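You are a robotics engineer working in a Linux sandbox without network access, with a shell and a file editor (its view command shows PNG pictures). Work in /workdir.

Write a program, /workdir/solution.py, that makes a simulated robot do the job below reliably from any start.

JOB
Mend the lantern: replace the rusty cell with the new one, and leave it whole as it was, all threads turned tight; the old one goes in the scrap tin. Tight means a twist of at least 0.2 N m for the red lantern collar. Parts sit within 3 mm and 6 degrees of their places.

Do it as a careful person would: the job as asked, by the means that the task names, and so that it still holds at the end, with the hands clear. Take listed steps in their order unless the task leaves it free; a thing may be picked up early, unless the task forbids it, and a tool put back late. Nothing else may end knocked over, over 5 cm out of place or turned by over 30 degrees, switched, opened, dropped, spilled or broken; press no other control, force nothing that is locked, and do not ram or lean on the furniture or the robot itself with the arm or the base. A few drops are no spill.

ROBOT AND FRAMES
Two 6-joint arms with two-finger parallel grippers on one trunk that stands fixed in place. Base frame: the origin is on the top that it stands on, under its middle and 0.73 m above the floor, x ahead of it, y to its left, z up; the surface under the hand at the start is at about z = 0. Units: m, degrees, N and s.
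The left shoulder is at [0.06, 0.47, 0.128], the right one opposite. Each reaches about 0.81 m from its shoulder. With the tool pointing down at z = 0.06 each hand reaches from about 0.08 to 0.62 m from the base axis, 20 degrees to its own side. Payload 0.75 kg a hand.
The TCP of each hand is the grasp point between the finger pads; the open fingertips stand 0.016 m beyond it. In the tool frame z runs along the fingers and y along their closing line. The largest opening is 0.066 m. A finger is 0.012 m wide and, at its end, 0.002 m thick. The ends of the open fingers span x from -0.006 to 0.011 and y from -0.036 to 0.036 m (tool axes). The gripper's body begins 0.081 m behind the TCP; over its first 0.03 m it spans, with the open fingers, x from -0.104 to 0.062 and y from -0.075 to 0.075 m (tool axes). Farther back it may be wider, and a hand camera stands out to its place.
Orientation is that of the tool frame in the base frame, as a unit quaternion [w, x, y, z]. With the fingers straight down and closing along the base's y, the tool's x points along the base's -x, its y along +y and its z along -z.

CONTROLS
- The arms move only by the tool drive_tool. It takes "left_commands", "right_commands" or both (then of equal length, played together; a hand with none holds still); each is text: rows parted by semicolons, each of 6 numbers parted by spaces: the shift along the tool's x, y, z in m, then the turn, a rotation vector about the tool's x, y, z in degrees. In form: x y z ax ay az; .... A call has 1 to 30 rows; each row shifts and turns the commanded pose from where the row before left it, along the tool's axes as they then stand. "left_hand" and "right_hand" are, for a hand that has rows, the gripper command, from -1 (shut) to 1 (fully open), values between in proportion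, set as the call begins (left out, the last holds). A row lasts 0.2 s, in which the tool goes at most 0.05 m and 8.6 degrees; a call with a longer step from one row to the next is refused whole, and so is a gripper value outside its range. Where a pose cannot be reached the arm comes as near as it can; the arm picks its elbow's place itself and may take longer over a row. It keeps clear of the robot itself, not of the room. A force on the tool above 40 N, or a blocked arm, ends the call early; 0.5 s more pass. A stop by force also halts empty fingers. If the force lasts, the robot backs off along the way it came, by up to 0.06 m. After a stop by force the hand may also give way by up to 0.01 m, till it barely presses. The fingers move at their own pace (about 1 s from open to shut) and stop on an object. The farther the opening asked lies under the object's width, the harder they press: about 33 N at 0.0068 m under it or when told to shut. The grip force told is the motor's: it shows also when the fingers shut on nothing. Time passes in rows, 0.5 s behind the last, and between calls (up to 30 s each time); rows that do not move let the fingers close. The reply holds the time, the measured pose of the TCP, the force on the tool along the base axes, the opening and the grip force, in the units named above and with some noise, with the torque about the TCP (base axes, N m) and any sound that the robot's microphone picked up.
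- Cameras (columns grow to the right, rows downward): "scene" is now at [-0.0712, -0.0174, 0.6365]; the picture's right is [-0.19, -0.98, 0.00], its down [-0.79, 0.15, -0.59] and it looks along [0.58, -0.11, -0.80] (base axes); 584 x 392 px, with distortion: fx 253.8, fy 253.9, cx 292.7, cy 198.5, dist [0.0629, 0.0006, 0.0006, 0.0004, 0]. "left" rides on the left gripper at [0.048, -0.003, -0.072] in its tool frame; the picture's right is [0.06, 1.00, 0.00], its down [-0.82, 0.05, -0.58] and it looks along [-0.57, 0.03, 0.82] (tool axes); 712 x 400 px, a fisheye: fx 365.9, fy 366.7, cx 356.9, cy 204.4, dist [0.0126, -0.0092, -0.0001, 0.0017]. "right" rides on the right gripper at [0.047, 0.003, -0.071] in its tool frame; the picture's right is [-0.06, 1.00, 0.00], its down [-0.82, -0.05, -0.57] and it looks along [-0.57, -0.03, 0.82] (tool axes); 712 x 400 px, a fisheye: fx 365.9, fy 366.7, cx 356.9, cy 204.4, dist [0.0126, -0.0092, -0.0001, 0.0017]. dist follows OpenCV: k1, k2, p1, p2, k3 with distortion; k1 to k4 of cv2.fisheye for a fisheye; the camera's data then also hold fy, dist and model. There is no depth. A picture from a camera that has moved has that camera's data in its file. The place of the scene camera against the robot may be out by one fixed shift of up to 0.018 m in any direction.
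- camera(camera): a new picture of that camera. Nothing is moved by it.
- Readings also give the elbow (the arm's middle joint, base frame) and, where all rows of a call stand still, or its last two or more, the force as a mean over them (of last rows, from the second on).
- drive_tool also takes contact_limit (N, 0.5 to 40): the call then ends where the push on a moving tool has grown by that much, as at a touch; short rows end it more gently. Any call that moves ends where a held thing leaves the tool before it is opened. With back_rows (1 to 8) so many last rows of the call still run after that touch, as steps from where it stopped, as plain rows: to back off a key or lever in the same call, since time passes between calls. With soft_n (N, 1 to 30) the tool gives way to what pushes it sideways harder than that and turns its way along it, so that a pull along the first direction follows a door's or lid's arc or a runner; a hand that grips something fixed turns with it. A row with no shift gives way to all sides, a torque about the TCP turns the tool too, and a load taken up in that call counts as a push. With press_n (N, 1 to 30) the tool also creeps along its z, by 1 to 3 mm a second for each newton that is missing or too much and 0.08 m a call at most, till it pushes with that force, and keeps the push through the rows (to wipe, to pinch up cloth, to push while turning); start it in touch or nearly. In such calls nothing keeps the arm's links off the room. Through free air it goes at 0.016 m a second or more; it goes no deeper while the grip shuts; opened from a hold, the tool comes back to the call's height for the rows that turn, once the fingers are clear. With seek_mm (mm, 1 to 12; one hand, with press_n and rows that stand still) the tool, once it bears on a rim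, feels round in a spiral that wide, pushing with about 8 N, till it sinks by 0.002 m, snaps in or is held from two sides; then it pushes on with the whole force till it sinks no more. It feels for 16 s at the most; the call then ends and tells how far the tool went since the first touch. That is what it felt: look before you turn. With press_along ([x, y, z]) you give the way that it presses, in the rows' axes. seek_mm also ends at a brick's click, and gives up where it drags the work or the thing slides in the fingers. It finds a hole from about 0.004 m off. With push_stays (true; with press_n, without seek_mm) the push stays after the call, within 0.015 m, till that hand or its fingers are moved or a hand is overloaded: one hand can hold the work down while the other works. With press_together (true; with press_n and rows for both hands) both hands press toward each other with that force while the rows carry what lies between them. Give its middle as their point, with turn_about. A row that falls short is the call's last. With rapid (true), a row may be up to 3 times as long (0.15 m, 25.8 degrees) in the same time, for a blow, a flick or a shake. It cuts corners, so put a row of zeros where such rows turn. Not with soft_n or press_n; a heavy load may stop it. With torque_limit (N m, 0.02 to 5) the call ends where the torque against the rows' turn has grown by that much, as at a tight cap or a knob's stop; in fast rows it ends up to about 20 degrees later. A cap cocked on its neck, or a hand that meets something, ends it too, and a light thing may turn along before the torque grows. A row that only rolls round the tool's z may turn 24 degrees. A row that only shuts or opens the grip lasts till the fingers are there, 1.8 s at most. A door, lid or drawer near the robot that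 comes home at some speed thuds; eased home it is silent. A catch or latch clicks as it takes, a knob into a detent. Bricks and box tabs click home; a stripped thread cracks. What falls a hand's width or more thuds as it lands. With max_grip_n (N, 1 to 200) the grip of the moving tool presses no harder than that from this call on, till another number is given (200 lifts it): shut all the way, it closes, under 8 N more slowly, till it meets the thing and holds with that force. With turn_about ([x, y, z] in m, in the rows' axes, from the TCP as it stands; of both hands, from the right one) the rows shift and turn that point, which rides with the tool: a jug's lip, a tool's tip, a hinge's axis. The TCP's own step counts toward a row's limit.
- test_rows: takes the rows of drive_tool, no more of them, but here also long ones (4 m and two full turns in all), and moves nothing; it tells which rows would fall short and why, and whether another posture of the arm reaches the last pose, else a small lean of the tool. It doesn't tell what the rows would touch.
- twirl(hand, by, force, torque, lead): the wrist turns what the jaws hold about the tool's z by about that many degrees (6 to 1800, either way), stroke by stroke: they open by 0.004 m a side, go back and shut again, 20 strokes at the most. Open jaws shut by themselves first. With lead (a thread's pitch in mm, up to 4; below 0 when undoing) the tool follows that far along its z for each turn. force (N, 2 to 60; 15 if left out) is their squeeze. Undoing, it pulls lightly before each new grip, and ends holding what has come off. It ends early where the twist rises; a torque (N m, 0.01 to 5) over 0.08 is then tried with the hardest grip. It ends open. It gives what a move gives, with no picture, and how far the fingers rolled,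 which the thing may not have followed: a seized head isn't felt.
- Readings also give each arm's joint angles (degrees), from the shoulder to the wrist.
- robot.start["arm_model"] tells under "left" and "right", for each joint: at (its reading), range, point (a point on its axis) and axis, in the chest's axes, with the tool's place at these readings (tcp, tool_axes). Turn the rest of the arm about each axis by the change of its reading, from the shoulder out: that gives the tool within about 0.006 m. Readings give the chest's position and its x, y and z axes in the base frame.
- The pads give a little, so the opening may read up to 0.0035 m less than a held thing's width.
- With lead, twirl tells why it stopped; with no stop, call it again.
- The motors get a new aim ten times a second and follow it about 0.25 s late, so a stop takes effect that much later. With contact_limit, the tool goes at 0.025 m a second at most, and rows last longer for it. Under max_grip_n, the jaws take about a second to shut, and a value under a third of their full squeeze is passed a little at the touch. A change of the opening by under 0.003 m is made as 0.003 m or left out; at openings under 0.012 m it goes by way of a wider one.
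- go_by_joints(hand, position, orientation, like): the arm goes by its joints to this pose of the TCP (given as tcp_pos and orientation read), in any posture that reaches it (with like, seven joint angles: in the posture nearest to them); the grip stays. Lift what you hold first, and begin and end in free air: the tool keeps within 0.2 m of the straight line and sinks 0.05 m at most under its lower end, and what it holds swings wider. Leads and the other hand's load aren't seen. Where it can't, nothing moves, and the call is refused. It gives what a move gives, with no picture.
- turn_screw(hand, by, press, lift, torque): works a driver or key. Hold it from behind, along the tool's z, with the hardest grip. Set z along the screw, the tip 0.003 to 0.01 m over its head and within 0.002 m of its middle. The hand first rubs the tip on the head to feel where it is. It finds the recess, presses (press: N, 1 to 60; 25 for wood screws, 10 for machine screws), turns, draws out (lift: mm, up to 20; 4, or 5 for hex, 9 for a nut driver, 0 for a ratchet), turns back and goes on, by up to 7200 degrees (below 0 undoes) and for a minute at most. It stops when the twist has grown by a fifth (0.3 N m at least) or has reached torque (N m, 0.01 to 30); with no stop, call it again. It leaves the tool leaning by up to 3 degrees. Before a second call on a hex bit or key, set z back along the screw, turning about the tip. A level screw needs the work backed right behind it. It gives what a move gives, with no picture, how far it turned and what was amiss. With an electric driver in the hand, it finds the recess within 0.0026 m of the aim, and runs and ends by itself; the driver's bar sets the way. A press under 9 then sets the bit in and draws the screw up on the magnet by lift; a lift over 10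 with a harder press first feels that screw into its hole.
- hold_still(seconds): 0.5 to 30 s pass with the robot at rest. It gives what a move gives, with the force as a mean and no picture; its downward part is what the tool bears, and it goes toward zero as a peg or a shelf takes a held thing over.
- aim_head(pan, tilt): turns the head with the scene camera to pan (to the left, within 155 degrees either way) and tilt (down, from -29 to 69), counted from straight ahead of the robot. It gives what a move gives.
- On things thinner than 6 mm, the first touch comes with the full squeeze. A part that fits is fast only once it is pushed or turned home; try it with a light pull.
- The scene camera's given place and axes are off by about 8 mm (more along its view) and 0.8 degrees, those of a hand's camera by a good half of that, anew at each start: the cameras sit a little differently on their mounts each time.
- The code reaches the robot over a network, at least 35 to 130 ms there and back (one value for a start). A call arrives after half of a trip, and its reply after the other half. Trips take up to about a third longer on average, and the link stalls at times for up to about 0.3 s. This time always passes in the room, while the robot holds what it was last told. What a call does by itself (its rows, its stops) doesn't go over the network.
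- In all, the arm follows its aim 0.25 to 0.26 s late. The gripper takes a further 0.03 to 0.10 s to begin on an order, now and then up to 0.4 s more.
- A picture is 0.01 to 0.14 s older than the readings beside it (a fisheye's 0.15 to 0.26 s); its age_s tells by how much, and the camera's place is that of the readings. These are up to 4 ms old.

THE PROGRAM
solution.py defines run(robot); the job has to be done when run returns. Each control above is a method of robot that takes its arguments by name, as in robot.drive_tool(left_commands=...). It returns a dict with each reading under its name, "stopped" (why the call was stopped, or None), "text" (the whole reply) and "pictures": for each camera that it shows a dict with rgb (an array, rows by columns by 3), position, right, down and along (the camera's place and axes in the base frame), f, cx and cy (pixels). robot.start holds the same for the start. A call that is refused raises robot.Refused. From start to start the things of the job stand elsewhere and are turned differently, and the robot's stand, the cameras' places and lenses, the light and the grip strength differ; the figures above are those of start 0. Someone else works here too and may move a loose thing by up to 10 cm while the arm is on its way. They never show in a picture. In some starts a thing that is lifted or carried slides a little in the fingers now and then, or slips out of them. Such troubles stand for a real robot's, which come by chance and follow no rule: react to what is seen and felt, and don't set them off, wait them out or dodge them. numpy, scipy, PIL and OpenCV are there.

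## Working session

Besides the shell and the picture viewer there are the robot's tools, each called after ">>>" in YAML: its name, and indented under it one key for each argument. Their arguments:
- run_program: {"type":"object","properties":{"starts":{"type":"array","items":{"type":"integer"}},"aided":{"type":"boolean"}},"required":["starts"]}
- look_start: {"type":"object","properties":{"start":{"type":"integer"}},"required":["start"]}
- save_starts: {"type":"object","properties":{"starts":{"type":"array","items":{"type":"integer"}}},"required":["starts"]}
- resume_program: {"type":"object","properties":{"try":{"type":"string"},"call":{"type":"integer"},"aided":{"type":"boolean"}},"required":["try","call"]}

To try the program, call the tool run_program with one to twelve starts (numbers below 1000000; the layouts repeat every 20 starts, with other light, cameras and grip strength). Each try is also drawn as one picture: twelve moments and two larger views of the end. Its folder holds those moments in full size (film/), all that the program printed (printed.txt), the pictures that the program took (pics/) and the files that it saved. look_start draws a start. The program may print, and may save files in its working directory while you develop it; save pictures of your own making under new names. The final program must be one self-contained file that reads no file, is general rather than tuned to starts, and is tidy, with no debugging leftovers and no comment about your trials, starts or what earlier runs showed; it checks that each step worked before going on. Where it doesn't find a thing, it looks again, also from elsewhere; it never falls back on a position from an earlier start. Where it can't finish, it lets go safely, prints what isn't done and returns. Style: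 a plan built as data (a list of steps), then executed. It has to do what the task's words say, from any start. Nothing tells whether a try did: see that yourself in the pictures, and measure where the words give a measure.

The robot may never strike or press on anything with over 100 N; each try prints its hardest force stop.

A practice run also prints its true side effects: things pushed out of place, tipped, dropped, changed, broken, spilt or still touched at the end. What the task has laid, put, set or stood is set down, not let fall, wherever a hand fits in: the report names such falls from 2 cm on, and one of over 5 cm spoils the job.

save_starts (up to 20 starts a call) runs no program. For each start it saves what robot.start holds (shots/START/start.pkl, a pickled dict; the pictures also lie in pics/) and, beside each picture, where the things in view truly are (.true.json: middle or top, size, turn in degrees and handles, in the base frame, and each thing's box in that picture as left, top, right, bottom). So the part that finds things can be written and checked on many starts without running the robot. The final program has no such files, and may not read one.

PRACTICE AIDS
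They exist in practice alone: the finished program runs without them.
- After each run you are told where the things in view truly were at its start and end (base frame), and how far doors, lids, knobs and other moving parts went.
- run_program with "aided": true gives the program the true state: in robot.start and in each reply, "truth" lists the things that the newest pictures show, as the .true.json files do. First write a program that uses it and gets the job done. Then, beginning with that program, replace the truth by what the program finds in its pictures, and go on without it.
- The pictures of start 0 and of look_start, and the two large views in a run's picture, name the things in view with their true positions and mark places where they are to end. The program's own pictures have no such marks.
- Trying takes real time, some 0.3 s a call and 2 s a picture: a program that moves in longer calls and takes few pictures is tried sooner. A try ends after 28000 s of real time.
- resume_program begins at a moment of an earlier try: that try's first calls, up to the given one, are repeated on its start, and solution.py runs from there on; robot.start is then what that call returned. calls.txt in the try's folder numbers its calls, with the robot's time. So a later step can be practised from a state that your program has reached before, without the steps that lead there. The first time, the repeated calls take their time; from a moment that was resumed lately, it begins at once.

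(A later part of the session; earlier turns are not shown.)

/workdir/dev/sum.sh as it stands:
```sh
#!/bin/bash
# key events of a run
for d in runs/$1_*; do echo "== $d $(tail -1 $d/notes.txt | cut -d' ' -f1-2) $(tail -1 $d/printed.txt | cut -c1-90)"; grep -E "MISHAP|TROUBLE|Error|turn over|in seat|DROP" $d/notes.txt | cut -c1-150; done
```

>>> run_program:
  starts: [60,62,63,65,67,69,71,74]
  aided: true

```text
start 60: the program ran to its end; ended at 897 s after 625 calls; force stops 0; side effects: none; picture: runs/022_start60/film.png
truly, at the start (base frame, m): cell middle [0.319, 0.05, 0.035], turned 66.0 degrees; white light head middle [0.33, 0.16, 0.085], turned -90.0 degrees; silver reflector middle [0.33, 0.16, 0.09], turned -90.0 degrees; clear lantern globe middle [0.33, 0.16, 0.092], turned -90.0 degrees; red lantern collar middle [0.33, 0.16, 0.059], turned -90.0 degrees; scrap tin top [0.349, -0.082, 0.004], turned -166.0 degrees; scrap tin middle [0.349, -0.082, 0.02], turned -166.0 degrees; red lantern foot middle [0.329, 0.16, 0.028], turned -90.0 degrees; leaflet middle [0.554, 0.165, 0.133], turned -88.0 degrees; porcelain fuse cover middle [0.38, -0.36, 0.016], turned -86.0 degrees; brown switch dome middle [0.49, -0.335, 0.013], turned -90.0 degrees; red cartridge fuse middle [0.275, -0.368, 0.011], turned -86.0 degrees; porcelain fuse cover middle [0.38, -0.43, 0.016], turned -88.0 degrees
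truly, at the end (base frame, m): cell middle [0.237, 0.039, 0.016], turned -140.0 degrees; white light head middle [0.167, 0.102, 0.029], turned -110.0 degrees; silver reflector middle [0.167, 0.102, 0.034], turned -111.0 degrees; clear lantern globe middle [0.155, 0.197, 0.033], turned -174.0 degrees; red lantern collar middle [0.197, 0.002, 0.021], turned 65.0 degrees; rusty cell middle [0.349, -0.083, 0.039], turned -137.0 degrees; scrap tin top [0.349, -0.082, 0.004], turned -166.0 degrees; porcelain fuse cover middle [0.38, -0.43, 0.016], turned -88.0 degrees; blue cartridge fuse middle [0.275, -0.434, 0.011], turned -87.0 degrees; porcelain fuse cover middle [0.38, -0.36, 0.016], turned -86.0 degrees; porcelain fuse cover middle [0.38, -0.5, 0.016], turned -93.0 degrees; red cartridge fuse middle [0.275, -0.368, 0.011], turned -86.0 degrees; yellow cartridge fuse middle [0.275, -0.5, 0.011], turned -95.0 degrees; porcelain tumbler switch middle [0.49, -0.42, 0.02], turned -90.0 degrees; porcelain tumbler switch middle [0.49, -0.5, 0.02], turned -90.0 degrees; brown switch dome middle [0.49, -0.335, 0.013], turned -90.0 degrees
Mishap: dev slip.
Mishap: dev slip.
Mishap: dev slip.
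Mishap: dev slip.
Stopped: the new cell is not to be found. Not done: put the new cell in; put the light head back; put the globe back; put the collar back; screw the collar tight; take the hands away.

start 62: the program ran to its end; ended at 825 s after 597 calls; force stops 0; side effects: none; picture: runs/022_start62/film.png
truly, at the start (base frame, m): cell middle [0.247, 0.079, 0.035], turned 69.0 degrees; white light head middle [0.28, 0.16, 0.085], turned -90.0 degrees; silver reflector middle [0.28, 0.16, 0.09], turned -90.0 degrees; clear lantern globe middle [0.28, 0.16, 0.092], turned -90.0 degrees; red lantern collar middle [0.28, 0.16, 0.059], turned -90.0 degrees; scrap tin top [0.302, -0.131, 0.004], turned -88.0 degrees; porcelain fuse cover middle [0.33, -0.5, 0.016], turned -93.0 degrees; porcelain fuse cover middle [0.33, -0.43, 0.016], turned -88.0 degrees; porcelain tumbler switch middle [0.44, -0.5, 0.02], turned -90.0 degrees; porcelain tumbler switch middle [0.44, -0.42, 0.02], turned -90.0 degrees; porcelain fuse cover middle [0.33, -0.36, 0.016], turned -86.0 degrees; brown switch dome middle [0.44, -0.335, 0.013], turned -90.0 degrees; yellow cartridge fuse middle [0.225, -0.5, 0.011], turned -95.0 degrees; blue cartridge fuse middle [0.225, -0.434, 0.011], turned -87.0 degrees; red cartridge fuse middle [0.225, -0.368, 0.011], turned -86.0 degrees; leaflet middle [0.581, 0.147, 0.133], turned -99.0 degrees
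truly, at the end (base frame, m): cell middle [0.247, 0.079, 0.035], turned 69.0 degrees; white light head middle [0.344, 0.053, 0.019], turned -174.0 degrees; silver reflector middle [0.342, 0.061, 0.019], turned -161.0 degrees; clear lantern globe middle [0.283, 0.158, 0.089], turned -91.0 degrees; red lantern collar middle [0.312, 0.34, 0.021], turned 115.0 degrees; rusty cell middle [0.279, 0.161, 0.043], turned -90.0 degrees; scrap tin top [0.302, -0.131, 0.004], turned -88.0 degrees; porcelain fuse cover middle [0.33, -0.43, 0.016], turned -88.0 degrees; porcelain fuse cover middle [0.33, -0.36, 0.016], turned -86.0 degrees; porcelain fuse cover middle [0.33, -0.5, 0.016], turned -93.0 degrees; blue cartridge fuse middle [0.225, -0.434, 0.011], turned -87.0 degrees; red cartridge fuse middle [0.225, -0.368, 0.011], turned -86.0 degrees; porcelain tumbler switch middle [0.44, -0.42, 0.02], turned -90.0 degrees; yellow cartridge fuse middle [0.225, -0.5, 0.011], turned -95.0 degrees; brown switch dome middle [0.44, -0.335, 0.013], turned -90.0 degrees; porcelain tumbler switch middle [0.44, -0.5, 0.02], turned -90.0 degrees
Mishap: the light head came along with the globe.
Mishap: the light head came along with the globe.
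Mishap: the light head came along with the globe.
Mishap: the light head came along with the globe.
Mishap: the light head came along with the globe.
Mishap: the light head came along with the globe.
Stopped: there were too many mishaps. Not done: take the globe off; take the light head with its reflector off; put the rusty cell in the scrap tin; put the new cell in; put the light head back; put the globe back; put the collar back; screw the collar tight; take the hands away.

start 63: the program ran to its end; ended at 816 s after 516 calls; force stops 0; side effects: lantern globe on the floor; picture: runs/022_start63/film.png
truly, at the start (base frame, m): cell middle [0.201, -0.004, 0.035], turned 87.0 degrees; white light head middle [0.33, 0.16, 0.085], turned -90.0 degrees; silver reflector middle [0.33, 0.16, 0.09], turned -90.0 degrees; clear lantern globe middle [0.33, 0.16, 0.092], turned -90.0 degrees; red lantern collar middle [0.33, 0.16, 0.059], turned -90.0 degrees; scrap tin top [0.348, -0.005, 0.004], turned -96.0 degrees; porcelain fuse cover middle [0.38, -0.5, 0.016], turned -93.0 degrees; porcelain fuse cover middle [0.38, -0.43, 0.016], turned -88.0 degrees; porcelain fuse cover middle [0.38, -0.36, 0.016], turned -86.0 degrees; porcelain tumbler switch middle [0.49, -0.5, 0.02], turned -90.0 degrees; porcelain tumbler switch middle [0.49, -0.42, 0.02], turned -90.0 degrees; yellow cartridge fuse middle [0.275, -0.5, 0.011], turned -95.0 degrees; blue cartridge fuse middle [0.275, -0.434, 0.011], turned -87.0 degrees; red cartridge fuse middle [0.275, -0.368, 0.011], turned -86.0 degrees; brown switch dome middle [0.49, -0.335, 0.013], turned -90.0 degrees; red lantern foot middle [0.329, 0.16, 0.028], turned -90.0 degrees
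truly, at the end (base frame, m): cell middle [0.201, -0.004, 0.035], turned 87.0 degrees; white light head middle [0.329, 0.161, 0.085], turned -90.0 degrees; silver reflector middle [0.329, 0.161, 0.09], turned -90.0 degrees; red lantern collar middle [0.316, 0.339, 0.021], turned 108.0 degrees; scrap tin top [0.348, -0.005, 0.004], turned -96.0 degrees; porcelain fuse cover middle [0.38, -0.43, 0.016], turned -88.0 degrees; blue cartridge fuse middle [0.275, -0.434, 0.011], turned -87.0 degrees; porcelain fuse cover middle [0.38, -0.5, 0.016], turned -93.0 degrees; red cartridge fuse middle [0.275, -0.368, 0.011], turned -86.0 degrees; porcelain fuse cover middle [0.379, -0.344, 0.016], turned -83.0 degrees; yellow cartridge fuse middle [0.275, -0.5, 0.011], turned -95.0 degrees; porcelain tumbler switch middle [0.49, -0.42, 0.02], turned -90.0 degrees; brown switch dome middle [0.49, -0.335, 0.013], turned -90.0 degrees; porcelain tumbler switch middle [0.49, -0.5, 0.02], turned -90.0 degrees; leaflet middle [0.562, 0.239, 0.133], turned -79.0 degrees; red lantern foot middle [0.328, 0.161, 0.028], turned -90.0 degrees
Mishap: dev slip.
Mishap: the fingers did not close on the globe.
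Mishap: the fingers did not close on the globe.
Mishap: the fingers did not close on the globe.
Mishap: the right arm was stopped in row 1 (right hand): the held thing left the tool.
Mishap: the fingers did not close on the globe.
Stopped: there were too many mishaps. Not done: take the globe off; take the light head with its reflector off; put the rusty cell in the scrap tin; put the new cell in; put the light head back; put the globe back; put the collar back; screw the collar tight; take the hands away.

start 65: the program ran to its end; ended at 790 s after 522 calls; force stops 0; side effects: none; picture: runs/022_start65/film.png
truly, at the start (base frame, m): cell middle [0.387, 0.027, 0.035], turned -180.0 degrees; white light head middle [0.33, 0.16, 0.085], turned -90.0 degrees; silver reflector middle [0.33, 0.16, 0.09], turned -90.0 degrees; clear lantern globe middle [0.33, 0.16, 0.092], turned -90.0 degrees; red lantern collar middle [0.33, 0.16, 0.059], turned -90.0 degrees; scrap tin top [0.287, -0.127, 0.004], turned -169.0 degrees; scrap tin middle [0.287, -0.127, 0.02], turned -169.0 degrees; red lantern foot middle [0.329, 0.16, 0.028], turned -90.0 degrees; leaflet middle [0.569, 0.11, 0.133], turned -95.0 degrees; porcelain fuse cover middle [0.38, -0.36, 0.016], turned -86.0 degrees; red cartridge fuse middle [0.275, -0.368, 0.011], turned -86.0 degrees; brown switch dome middle [0.49, -0.335, 0.013], turned -90.0 degrees
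truly, at the end (base frame, m): cell middle [0.387, 0.027, 0.035], turned -180.0 degrees; white light head middle [0.133, 0.094, 0.019], turned -17.0 degrees; silver reflector middle [0.13, 0.088, 0.019], turned -12.0 degrees; clear lantern globe middle [0.311, 0.343, 0.033], turned -66.0 degrees; red lantern collar middle [0.213, 0.02, 0.021], turned -110.0 degrees; rusty cell middle [0.328, 0.161, 0.043], turned -90.0 degrees; scrap tin top [0.287, -0.127, 0.004], turned -169.0 degrees; porcelain fuse cover middle [0.38, -0.43, 0.016], turned -88.0 degrees; blue cartridge fuse middle [0.275, -0.434, 0.011], turned -87.0 degrees; porcelain fuse cover middle [0.38, -0.36, 0.016], turned -86.0 degrees; red cartridge fuse middle [0.275, -0.368, 0.011], turned -86.0 degrees; porcelain fuse cover middle [0.38, -0.5, 0.016], turned -93.0 degrees; yellow cartridge fuse middle [0.275, -0.5, 0.011], turned -95.0 degrees; porcelain tumbler switch middle [0.49, -0.42, 0.02], turned -90.0 degrees; brown switch dome middle [0.49, -0.335, 0.013], turned -90.0 degrees; porcelain tumbler switch middle [0.49, -0.5, 0.02], turned -90.0 degrees
Mishap: dev slip.
Mishap: the fingers did not close on the head.
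Mishap: the fingers did not close on the head.
Mishap: the fingers did not close on the head.
Mishap: the fingers did not close on the head.
Mishap: the fingers did not close on the head.
Stopped: there were too many mishaps. Not done: take the light head with its reflector off; put the rusty cell in the scrap tin; put the new cell in; put the light head back; put the globe back; put the collar back; screw the collar tight; take the hands away.

start 67: the program ran to its end; ended at 658 s after 459 calls; force stops 0; side effects: none; picture: runs/022_start67/film.png
truly, at the start (base frame, m): cell middle [0.356, -0.037, 0.035], turned -126.0 degrees; white light head middle [0.28, 0.06, 0.085], turned -90.0 degrees; silver reflector middle [0.28, 0.06, 0.09], turned -90.0 degrees; clear lantern globe middle [0.28, 0.06, 0.092], turned -90.0 degrees; red lantern collar middle [0.28, 0.06, 0.059], turned -90.0 degrees; scrap tin top [0.264, -0.196, 0.004], turned -122.0 degrees; red lantern foot middle [0.279, 0.06, 0.028], turned -90.0 degrees; scrap tin middle [0.264, -0.196, 0.02], turned -122.0 degrees; leaflet middle [0.588, 0.105, 0.133], turned -95.0 degrees; porcelain fuse cover middle [0.33, -0.46, 0.016], turned -86.0 degrees; brown switch dome middle [0.44, -0.435, 0.013], turned -90.0 degrees; red cartridge fuse middle [0.225, -0.468, 0.011], turned -86.0 degrees
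truly, at the end (base frame, m): cell middle [0.295, -0.123, 0.016], turned -102.0 degrees; white light head middle [0.314, 0.336, 0.029], turned -56.0 degrees; silver reflector middle [0.314, 0.336, 0.034], turned -56.0 degrees; clear lantern globe middle [0.151, 0.178, 0.033], turned -101.0 degrees; red lantern collar middle [0.251, 0.235, 0.021], turned 93.0 degrees; rusty cell middle [0.264, -0.196, 0.039], turned -133.0 degrees; scrap tin top [0.263, -0.197, 0.004], turned -121.0 degrees; porcelain fuse cover middle [0.33, -0.46, 0.016], turned -86.0 degrees; porcelain fuse cover middle [0.33, -0.53, 0.016], turned -88.0 degrees; red cartridge fuse middle [0.225, -0.468, 0.011], turned -86.0 degrees; brown switch dome middle [0.44, -0.435, 0.013], turned -90.0 degrees; blue cartridge fuse middle [0.225, -0.534, 0.011], turned -87.0 degrees; porcelain tumbler switch middle [0.44, -0.52, 0.02], turned -90.0 degrees; porcelain fuse cover middle [0.33, -0.6, 0.016], turned -93.0 degrees; yellow cartridge fuse middle [0.225, -0.6, 0.011], turned -95.0 degrees; porcelain tumbler switch middle [0.44, -0.6, 0.02], turned -90.0 degrees
Mishap: dev slip.
Stopped: there is no room to grip the fallen new cell. Not done: put the new cell in; put the light head back; put the globe back; put the collar back; screw the collar tight; take the hands away.

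start 69: the program ran to its end; ended at 1471 s after 986 calls; force stops 0; side effects: none; picture: runs/022_start69/film.png
truly, at the start (base frame, m): cell middle [0.367, 0.014, 0.035], turned -47.0 degrees; white light head middle [0.33, 0.16, 0.085], turned -90.0 degrees; silver reflector middle [0.33, 0.16, 0.09], turned -90.0 degrees; clear lantern globe middle [0.33, 0.16, 0.092], turned -90.0 degrees; red lantern collar middle [0.33, 0.16, 0.059], turned -90.0 degrees; scrap tin top [0.265, -0.137, 0.004], turned -82.0 degrees; red lantern foot middle [0.329, 0.16, 0.028], turned -90.0 degrees; scrap tin middle [0.265, -0.137, 0.02], turned -82.0 degrees; leaflet middle [0.564, 0.222, 0.133], turned -84.0 degrees; porcelain fuse cover middle [0.38, -0.36, 0.016], turned -86.0 degrees; red cartridge fuse middle [0.275, -0.368, 0.011], turned -86.0 degrees; brown switch dome middle [0.49, -0.335, 0.013], turned -90.0 degrees
truly, at the end (base frame, m): cell middle [0.367, 0.014, 0.035], turned -47.0 degrees; white light head middle [0.276, 0.302, 0.029], turned -80.0 degrees; silver reflector middle [0.275, 0.302, 0.034], turned -80.0 degrees; clear lantern globe middle [0.154, 0.16, 0.033], turned -115.0 degrees; red lantern collar middle [0.332, 0.383, 0.021], turned -97.0 degrees; rusty cell middle [0.157, -0.058, 0.035], turned -108.0 degrees; scrap tin top [0.265, -0.137, 0.004], turned -82.0 degrees; porcelain fuse cover middle [0.38, -0.43, 0.016], turned -88.0 degrees; blue cartridge fuse middle [0.275, -0.434, 0.011], turned -87.0 degrees; porcelain fuse cover middle [0.38, -0.36, 0.016], turned -86.0 degrees; porcelain fuse cover middle [0.38, -0.5, 0.016], turned -93.0 degrees; red cartridge fuse middle [0.275, -0.368, 0.011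], turned -86.0 degrees; yellow cartridge fuse middle [0.275, -0.5, 0.011], turned -95.0 degrees; porcelain tumbler switch middle [0.49, -0.42, 0.02], turned -90.0 degrees; brown switch dome middle [0.49, -0.335, 0.013], turned -90.0 degrees; porcelain tumbler switch middle [0.49, -0.5, 0.02], turned -90.0 degrees
Mishap: dev slip.
Mishap: dev slip.
Mishap: there is no room to set the rusty cell down.
While letting go: something stands where the rusty cell was to go.
Stopped: the new cell is not to be found. Not done: put the rusty cell in the scrap tin; put the new cell in; put the light head back; put the globe back; put the collar back; screw the collar tight; take the hands away.

start 71: the program ran to its end; ended at 989 s after 695 calls; force stops 0; side effects: none; picture: runs/022_start71/film.png
truly, at the start (base frame, m): cell middle [0.209, -0.103, 0.035], turned -154.0 degrees; white light head middle [0.33, 0.06, 0.085], turned -90.0 degrees; silver reflector middle [0.33, 0.06, 0.09], turned -90.0 degrees; clear lantern globe middle [0.33, 0.06, 0.092], turned -90.0 degrees; red lantern collar middle [0.33, 0.06, 0.059], turned -90.0 degrees; scrap tin top [0.316, -0.158, 0.004], turned 120.0 degrees; red lantern foot middle [0.329, 0.06, 0.028], turned -90.0 degrees; scrap tin middle [0.316, -0.158, 0.02], turned 120.0 degrees; leaflet middle [0.573, 0.103, 0.133], turned -90.0 degrees
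truly, at the end (base frame, m): cell middle [0.209, -0.103, 0.035], turned -154.0 degrees; white light head middle [0.339, 0.3, 0.016], turned 60.0 degrees; silver reflector middle [0.307, 0.324, 0.008], turned -44.0 degrees; clear lantern globe middle [0.152, 0.059, 0.033], turned -111.0 degrees; red lantern collar middle [0.268, 0.187, 0.021], turned 92.0 degrees; rusty cell middle [0.331, 0.049, 0.051], turned -90.0 degrees; scrap tin top [0.316, -0.158, 0.004], turned 120.0 degrees; porcelain fuse cover middle [0.38, -0.46, 0.016], turned -86.0 degrees; red cartridge fuse middle [0.275, -0.468, 0.011], turned -86.0 degrees; porcelain fuse cover middle [0.38, -0.53, 0.016], turned -88.0 degrees; blue cartridge fuse middle [0.275, -0.534, 0.011], turned -87.0 degrees; brown switch dome middle [0.49, -0.435, 0.013], turned -90.0 degrees; porcelain fuse cover middle [0.38, -0.6, 0.016], turned -93.0 degrees; yellow cartridge fuse middle [0.275, -0.6, 0.011], turned -95.0 degrees; porcelain tumbler switch middle [0.49, -0.52, 0.02], turned -90.0 degrees; porcelain tumbler switch middle [0.49, -0.6, 0.02], turned -90.0 degrees
Mishap: dev slip.
Mishap: the fingers did not close on the rusty cell.
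Mishap: the fingers did not close on the rusty cell.
Mishap: the fingers did not close on the rusty cell.
Mishap: the fingers did not close on the rusty cell.
Stopped: the rusty cell is not to be found. Not done: put the rusty cell in the scrap tin; put the new cell in; put the light head back; put the globe back; put the collar back; screw the collar tight; take the hands away.

start 74: the program ran to its end; ended at 669 s after 500 calls; force stops 0; side effects: none; picture: runs/022_start74/film.png
truly, at the start (base frame, m): cell middle [0.326, 0.192, 0.035], turned -70.0 degrees; white light head middle [0.33, 0.11, 0.085], turned -90.0 degrees; silver reflector middle [0.33, 0.11, 0.09], turned -90.0 degrees; clear lantern globe middle [0.33, 0.11, 0.092], turned -90.0 degrees; red lantern collar middle [0.33, 0.11, 0.059], turned -90.0 degrees; scrap tin top [0.329, -0.083, 0.004], turned -109.0 degrees; scrap tin middle [0.329, -0.083, 0.02], turned -109.0 degrees; red lantern foot middle [0.329, 0.11, 0.028], turned -90.0 degrees; leaflet middle [0.665, 0.14, 0.133], turned -91.0 degrees; porcelain fuse cover middle [0.38, -0.41, 0.016], turned -86.0 degrees; brown switch dome middle [0.49, -0.385, 0.013], turned -90.0 degrees; red cartridge fuse middle [0.275, -0.418, 0.011], turned -86.0 degrees
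truly, at the end (base frame, m): cell middle [0.332, 0.127, 0.091], turned -75.0 degrees; white light head middle [0.218, 0.183, 0.029], turned -36.0 degrees; silver reflector middle [0.219, 0.183, 0.034], turned -25.0 degrees; clear lantern globe middle [0.158, 0.142, 0.033], turned -109.0 degrees; red lantern collar middle [0.18, 0.019, 0.021], turned 67.0 degrees; rusty cell middle [0.331, -0.083, 0.039], turned -100.0 degrees; scrap tin top [0.329, -0.083, 0.004], turned -109.0 degrees; porcelain fuse cover middle [0.38, -0.41, 0.016], turned -86.0 degrees; red cartridge fuse middle [0.275, -0.418, 0.011], turned -86.0 degrees; porcelain fuse cover middle [0.38, -0.48, 0.016], turned -88.0 degrees; blue cartridge fuse middle [0.275, -0.484, 0.011], turned -87.0 degrees; porcelain fuse cover middle [0.38, -0.55, 0.016], turned -93.0 degrees; yellow cartridge fuse middle [0.275, -0.55, 0.011], turned -95.0 degrees; brown switch dome middle [0.49, -0.385, 0.013], turned -90.0 degrees; porcelain tumbler switch middle [0.49, -0.47, 0.02], turned -90.0 degrees; porcelain tumbler switch middle [0.49, -0.55, 0.02], turned -90.0 degrees
Mishap: dev slip.
Mishap: the light head came along with the globe.
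Mishap: dev slip.
Mishap: dev slip.
Stopped: the new cell is not to be found. Not done: put the new cell in; put the light head back; put the globe back; put the collar back; screw the collar tight; take the hands away.
```

```bash
cd /workdir; dev/sum.sh 022 | grep -v "dev slip"
```

```text
== runs/022_start60 #616 t883 Stopped: the new cell is not to be found. Not done: put the new cell in; put the light hea
#216 t294 DROP globe 13/15 [-15.6 151.3 134.8]
#223 t301 in seat? globe [-5.1  3.5 59. ] 0.27
#253 t351 turn over globe left [ 44.2  92.    0.   44.2 -39. ]
#321 t461 DROP head 15/16 [-164.4  -58.1   96.6]
#329 t470 in seat? head [-5.4  7.2 56. ] 0.28
#428 t606 DROP rusty cell 5/16 [-121.3 -242.3   87.3]
#435 t617 in seat? rusty cell [-3.8  4.   8. ] 0.27
#554 t779 DROP new cell 0/10 [ -11.5 -107.7   87.9]
#560 t786 in seat? new cell [-7.4  8.6  8. ] 0.34
#616 t883 TROUBLE the new cell is not to be found
== runs/022_start62 #593 t820 Stopped: there were too many mishaps. Not done: take the globe off; take the light head wi
#245 t336 MISHAP the light head came along with the globe
#314 t432 MISHAP the light head came along with the globe
#383 t528 MISHAP the light head came along with the globe
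#451 t624 MISHAP the light head came along with the globe
#520 t720 MISHAP the light head came along with the globe
#587 t814 MISHAP the light head came along with the globe
#587 t814 TROUBLE there were too many mishaps
== runs/022_start63 #503 t793 Stopped: there were too many mishaps. Not done: take the globe off; take the light head wi
#160 t224 DROP globe 15/15 [-174.9   -3.2  136.5]
#167 t231 in seat? globe [-4.2  3.3 59. ] 0.23
#271 t386 turn over globe right [-173.2  119.4   92.  -173.2   -6.7]
#293 t425 MISHAP the fingers did not close on the globe
#323 t476 turn over globe right [-177.5  129.2   92.  -177.5  -11.6]
#347 t517 MISHAP the fingers did not close on the globe
#379 t578 turn over globe right [-173.2   92.    92.  -173.2    7. ]
#398 t614 MISHAP the fingers did not close on the globe
#426 t665 turn over globe right [ 10.7  52.    0.   10.7 -19. ]
#447 t698 MISHAP the right arm was stopped in row 1 (right hand): the held thing left the tool
#479 t751 turn over globe right [-173.9  127.5   92.  -173.9  -10.8]
#503 t793 MISHAP the fingers did not close on the globe
#503 t793 TROUBLE there were too many mishaps
== runs/022_start65 #512 t776 Stopped: there were too many mishaps. Not done: take the light head with its reflector off
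#261 t356 DROP head 12/15 [-141.5    2.7   99.1]
#268 t365 in seat? head [-5.7  8.4 56. ] 0.23
#299 t418 turn over head left [-123.  101.  101. -123.    7.]
#316 t446 MISHAP the fingers did not close on the head
#346 t498 turn over head left [-123.1  101.   101.  -123.1    7. ]
#364 t526 MISHAP the fingers did not close on the head
#395 t582 turn over head left [-124.  101.  101. -124.    7.]
#413 t611 MISHAP the fingers did not close on the head
#445 t666 turn over head left [-122.7  101.   101.  -122.7    7. ]
#463 t694 MISHAP the fingers did not close on the head
#494 t748 turn over head left [-122.5  101.   101.  -122.5    7. ]
#512 t776 MISHAP the fingers did not close on the head
#512 t776 TROUBLE there were too many mishaps
== runs/022_start67 #449 t639 Stopped: there is no room to grip the fallen new cell. Not done: put the new cell in; put 
#414 t585 DROP new cell 1/11 [ 70.1 -87.7  90.3]
#421 t592 in seat? new cell [-6.9  8.6  8. ] 0.21
#449 t639 TROUBLE there is no room to grip the fallen new cell
== runs/022_start69 #982 t1466 Stopped: the new cell is not to be found. Not done: put the rusty cell in the scrap tin; p
#178 t242 DROP collar 5/15 [-38.9 -46.6 141.8]
#184 t248 in seat? collar [ 5.4 -6.6 51. ] 0.32
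#210 t289 turn over collar left [  0. 180.  90.  60. -38.]
#257 t372 turn over collar left [-108.8   90.    90.  -108.8    7. ]
#306 t446 turn over collar left [-108.6   90.    90.  -108.6    7. ]
#351 t515 turn over collar left [-108.2   90.    90.  -108.2    7. ]
#400 t591 turn over collar left [-107.9   90.    90.  -107.9    7. ]
#450 t667 turn over collar left [-108.6   90.     0.    71.4   52. ]
#644 t949 DROP rusty cell 0/12 [-176.2 -221.9   83.9]
#652 t961 in seat? rusty cell [-4.2  4.   8. ] 0.39
#698 t1032 turn over rusty cell right [-110.4   90.     0.    69.6   52. ]
#705 t1049 turn over rusty cell left [ 69.6  90.    0.   69.6 -38. ]
#728 t1089 MISHAP there is no room to set the rusty cell down
#955 t1423 TROUBLE the new cell is not to be found
== runs/022_start71 #687 t978 Stopped: the rusty cell is not to be found. Not done: put the rusty cell in the scrap tin;
#186 t248 DROP collar 12/15 [-62.5 126.4 147.2]
#192 t254 in seat? collar [ 2.5 -7.7 51. ] 0.25
#305 t412 MISHAP the fingers did not close on the rusty cell
#311 t419 in seat? rusty cell [ 2.5 -7.4  8. ] 0.55
#415 t571 MISHAP the fingers did not close on the rusty cell
#421 t579 in seat? rusty cell [ 2.6 -7.6  8. ] 0.55
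#518 t714 MISHAP the fingers did not close on the rusty cell
#524 t722 in seat? rusty cell [ 2.6 -7.4  8. ] 0.55
#664 t952 MISHAP the fingers did not close on the rusty cell
#670 t959 in seat? rusty cell [ 2.8 -7.   8. ] 0.48
#687 t978 TROUBLE the rusty cell is not to be found
== runs/022_start74 #491 t656 Stopped: the new cell is not to be found. Not done: put the new cell in; put the light hea
#120 t168 DROP collar 0/15 [ -0.7   0.1 137.5]
#126 t174 in seat? collar [-2.   2.1 51. ] 0.59
#234 t323 MISHAP the light head came along with the globe
#310 t423 DROP head 0/18 [-3.4  4.  92.1]
#318 t432 in seat? head [-0.7  0.9 56. ] 0.54
#461 t618 DROP new cell 4/7 [-2.3 37.3 88. ]
#467 t624 in seat? new cell [5.9 8.1 8. ] 0.18
#491 t656 TROUBLE the new cell is not to be found
```

```bash
cd /workdir; grep -A200 "STEP take the globe off" runs/022_start62/notes.txt | grep -vE "lower|neck" | cut -c1-190 | head -50
```

```text
#190 t258 STEP take the globe off
#190 t258 transfer globe left lean 0.0 set_down [190. -20.   0.]
#195 t265 refine globe [277.6 161.5  59. ] [-1.2  1.5  0. ] 0.77
#208 t284 closed globe 0.0435 23.3 [277.4 161.  103.6]
#212 t289           TRUE head 275 163 140 y-91 t9 | refl 275 163 146 y-91 t8 | globe 275 163 160 y-90 t0 | old 279 161 43 y-90 t0
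#212 t289 in hand globe w 0.0435 at [274.6 163.2 127.8] change [ 0.3 -0.  -0. ] tilt [-55.9   0.7] 0.60 0.73
#212 t289 flange 0.20
#243 t332 put globe True [ 0.7 -2.5 -2.8] tilt [127.8   0.3]
#245 t336 MISHAP the light head came along with the globe
#251 t342           TRUE head 344 53 19 y-174 t101 | refl 342 61 19 y-161 t90 | globe 279 159 89 y-91 t0
#251 t342 recognise collar (array([310.2, 340.3,   0. ]), array([0., 0.])) 0.84
#255 t346 recognise new cell (array([245.6,  79.5,   0. ]), array([0., 0.])) 0.88
#260 t354 recognise tin (array([ 299.6, -132.5,    0. ]), array([0., 0.])) 0.67
#260 t354 transfer globe left lean 0.0 set_down [190. -20.   0.]
#265 t362 refine globe [278.3 159.3  59. ] [-0.   0.3  0. ] 0.52
#279 t382 closed globe 0.0435 22.7 [278.3 158.7 104.1]
#283 t388           TRUE globe 277 160 158 y-90 t0
#283 t388 in hand globe w 0.0435 at [276.3 160.7 125.4] change [-0.3 -0.   2.8] tilt [-56.    0.4] 0.67 0.67
#283 t388 flange 0.20
#312 t428 put globe True [ 1.1 -0.8 -2.5] tilt [125.8   0.6]
#314 t432 MISHAP the light head came along with the globe
#320 t438           TRUE globe 280 159 89 y-91 t0
#320 t438 recognise collar (array([310.1, 340. ,   0. ]), array([0., 0.])) 0.86
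#324 t443 recognise new cell (array([245.8,  79.5,   0. ]), array([0., 0.])) 0.87
#329 t450 recognise tin (array([ 300.1, -132.2,    0. ]), array([0., 0.])) 0.68
#329 t450 transfer globe left lean 0.0 set_down [190. -20.   0.]
#334 t458 refine globe [279.1 159.3  59. ] [-0.3  0.8  0. ] 0.58
#348 t478 closed globe 0.0435 23.8 [279.7 160.2 105.3]
#352 t484           TRUE globe 279 160 158 y-91 t0
#352 t484 in hand globe w 0.0435 at [277.7 160.6 125.4] change [-0.2 -0.   2.8] tilt [-53.6   0.4] 0.63 0.63
#352 t484 flange 0.20
#381 t524 put globe True [ 0.6 -0.5 -2.9] tilt [124.3   0.6]
#383 t528 MISHAP the light head came along with the globe
#389 t534           TRUE globe 280 159 89 y-91 t0
#389 t534 recognise collar (array([310.1, 340.2,   0. ]), array([0., 0.])) 0.84
#392 t538 recognise new cell (array([245.9,  79.3,   0. ]), array([0., 0.])) 0.89
#397 t546 recognise tin (array([ 299.9, -132.2,    0. ]), array([0., 0.])) 0.75
#397 t546 transfer globe left lean 0.0 set_down [190. -20.   0.]
#402 t553 refine globe [279.2 159.1  59. ] [-0.4  0.4  0. ] 0.57
#416 t574 closed globe 0.0435 23.0 [279.7 159.8 105. ]
#420 t580           TRUE globe 279 159 157 y-90 t0
#420 t580 in hand globe w 0.0435 at [278.3 159.8 124.8] change [-0.4  0.   2.7] tilt [-66.8   0.4] 0.62 0.62
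#420 t580 flange 0.21
#449 t620 put globe True [ 1.4 -1.2 -2.9] tilt [122.9   0.4]
#451 t624 MISHAP the light head came along with the globe
#457 t630           TRUE globe 282 158 89 y-90 t0
#457 t630 recognise collar (array([310.1, 340.1,   0. ]), array([0., 0.])) 0.83
#461 t635 recognise new cell (array([246. ,  79.3,   0. ]), array([0., 0.])) 0.88
#466 t642 recognise tin (array([ 299.8, -132.2,    0. ]), array([0., 0.])) 0.67
#466 t642 transfer globe left lean 0.0 set_down [190. -20.   0.]
```

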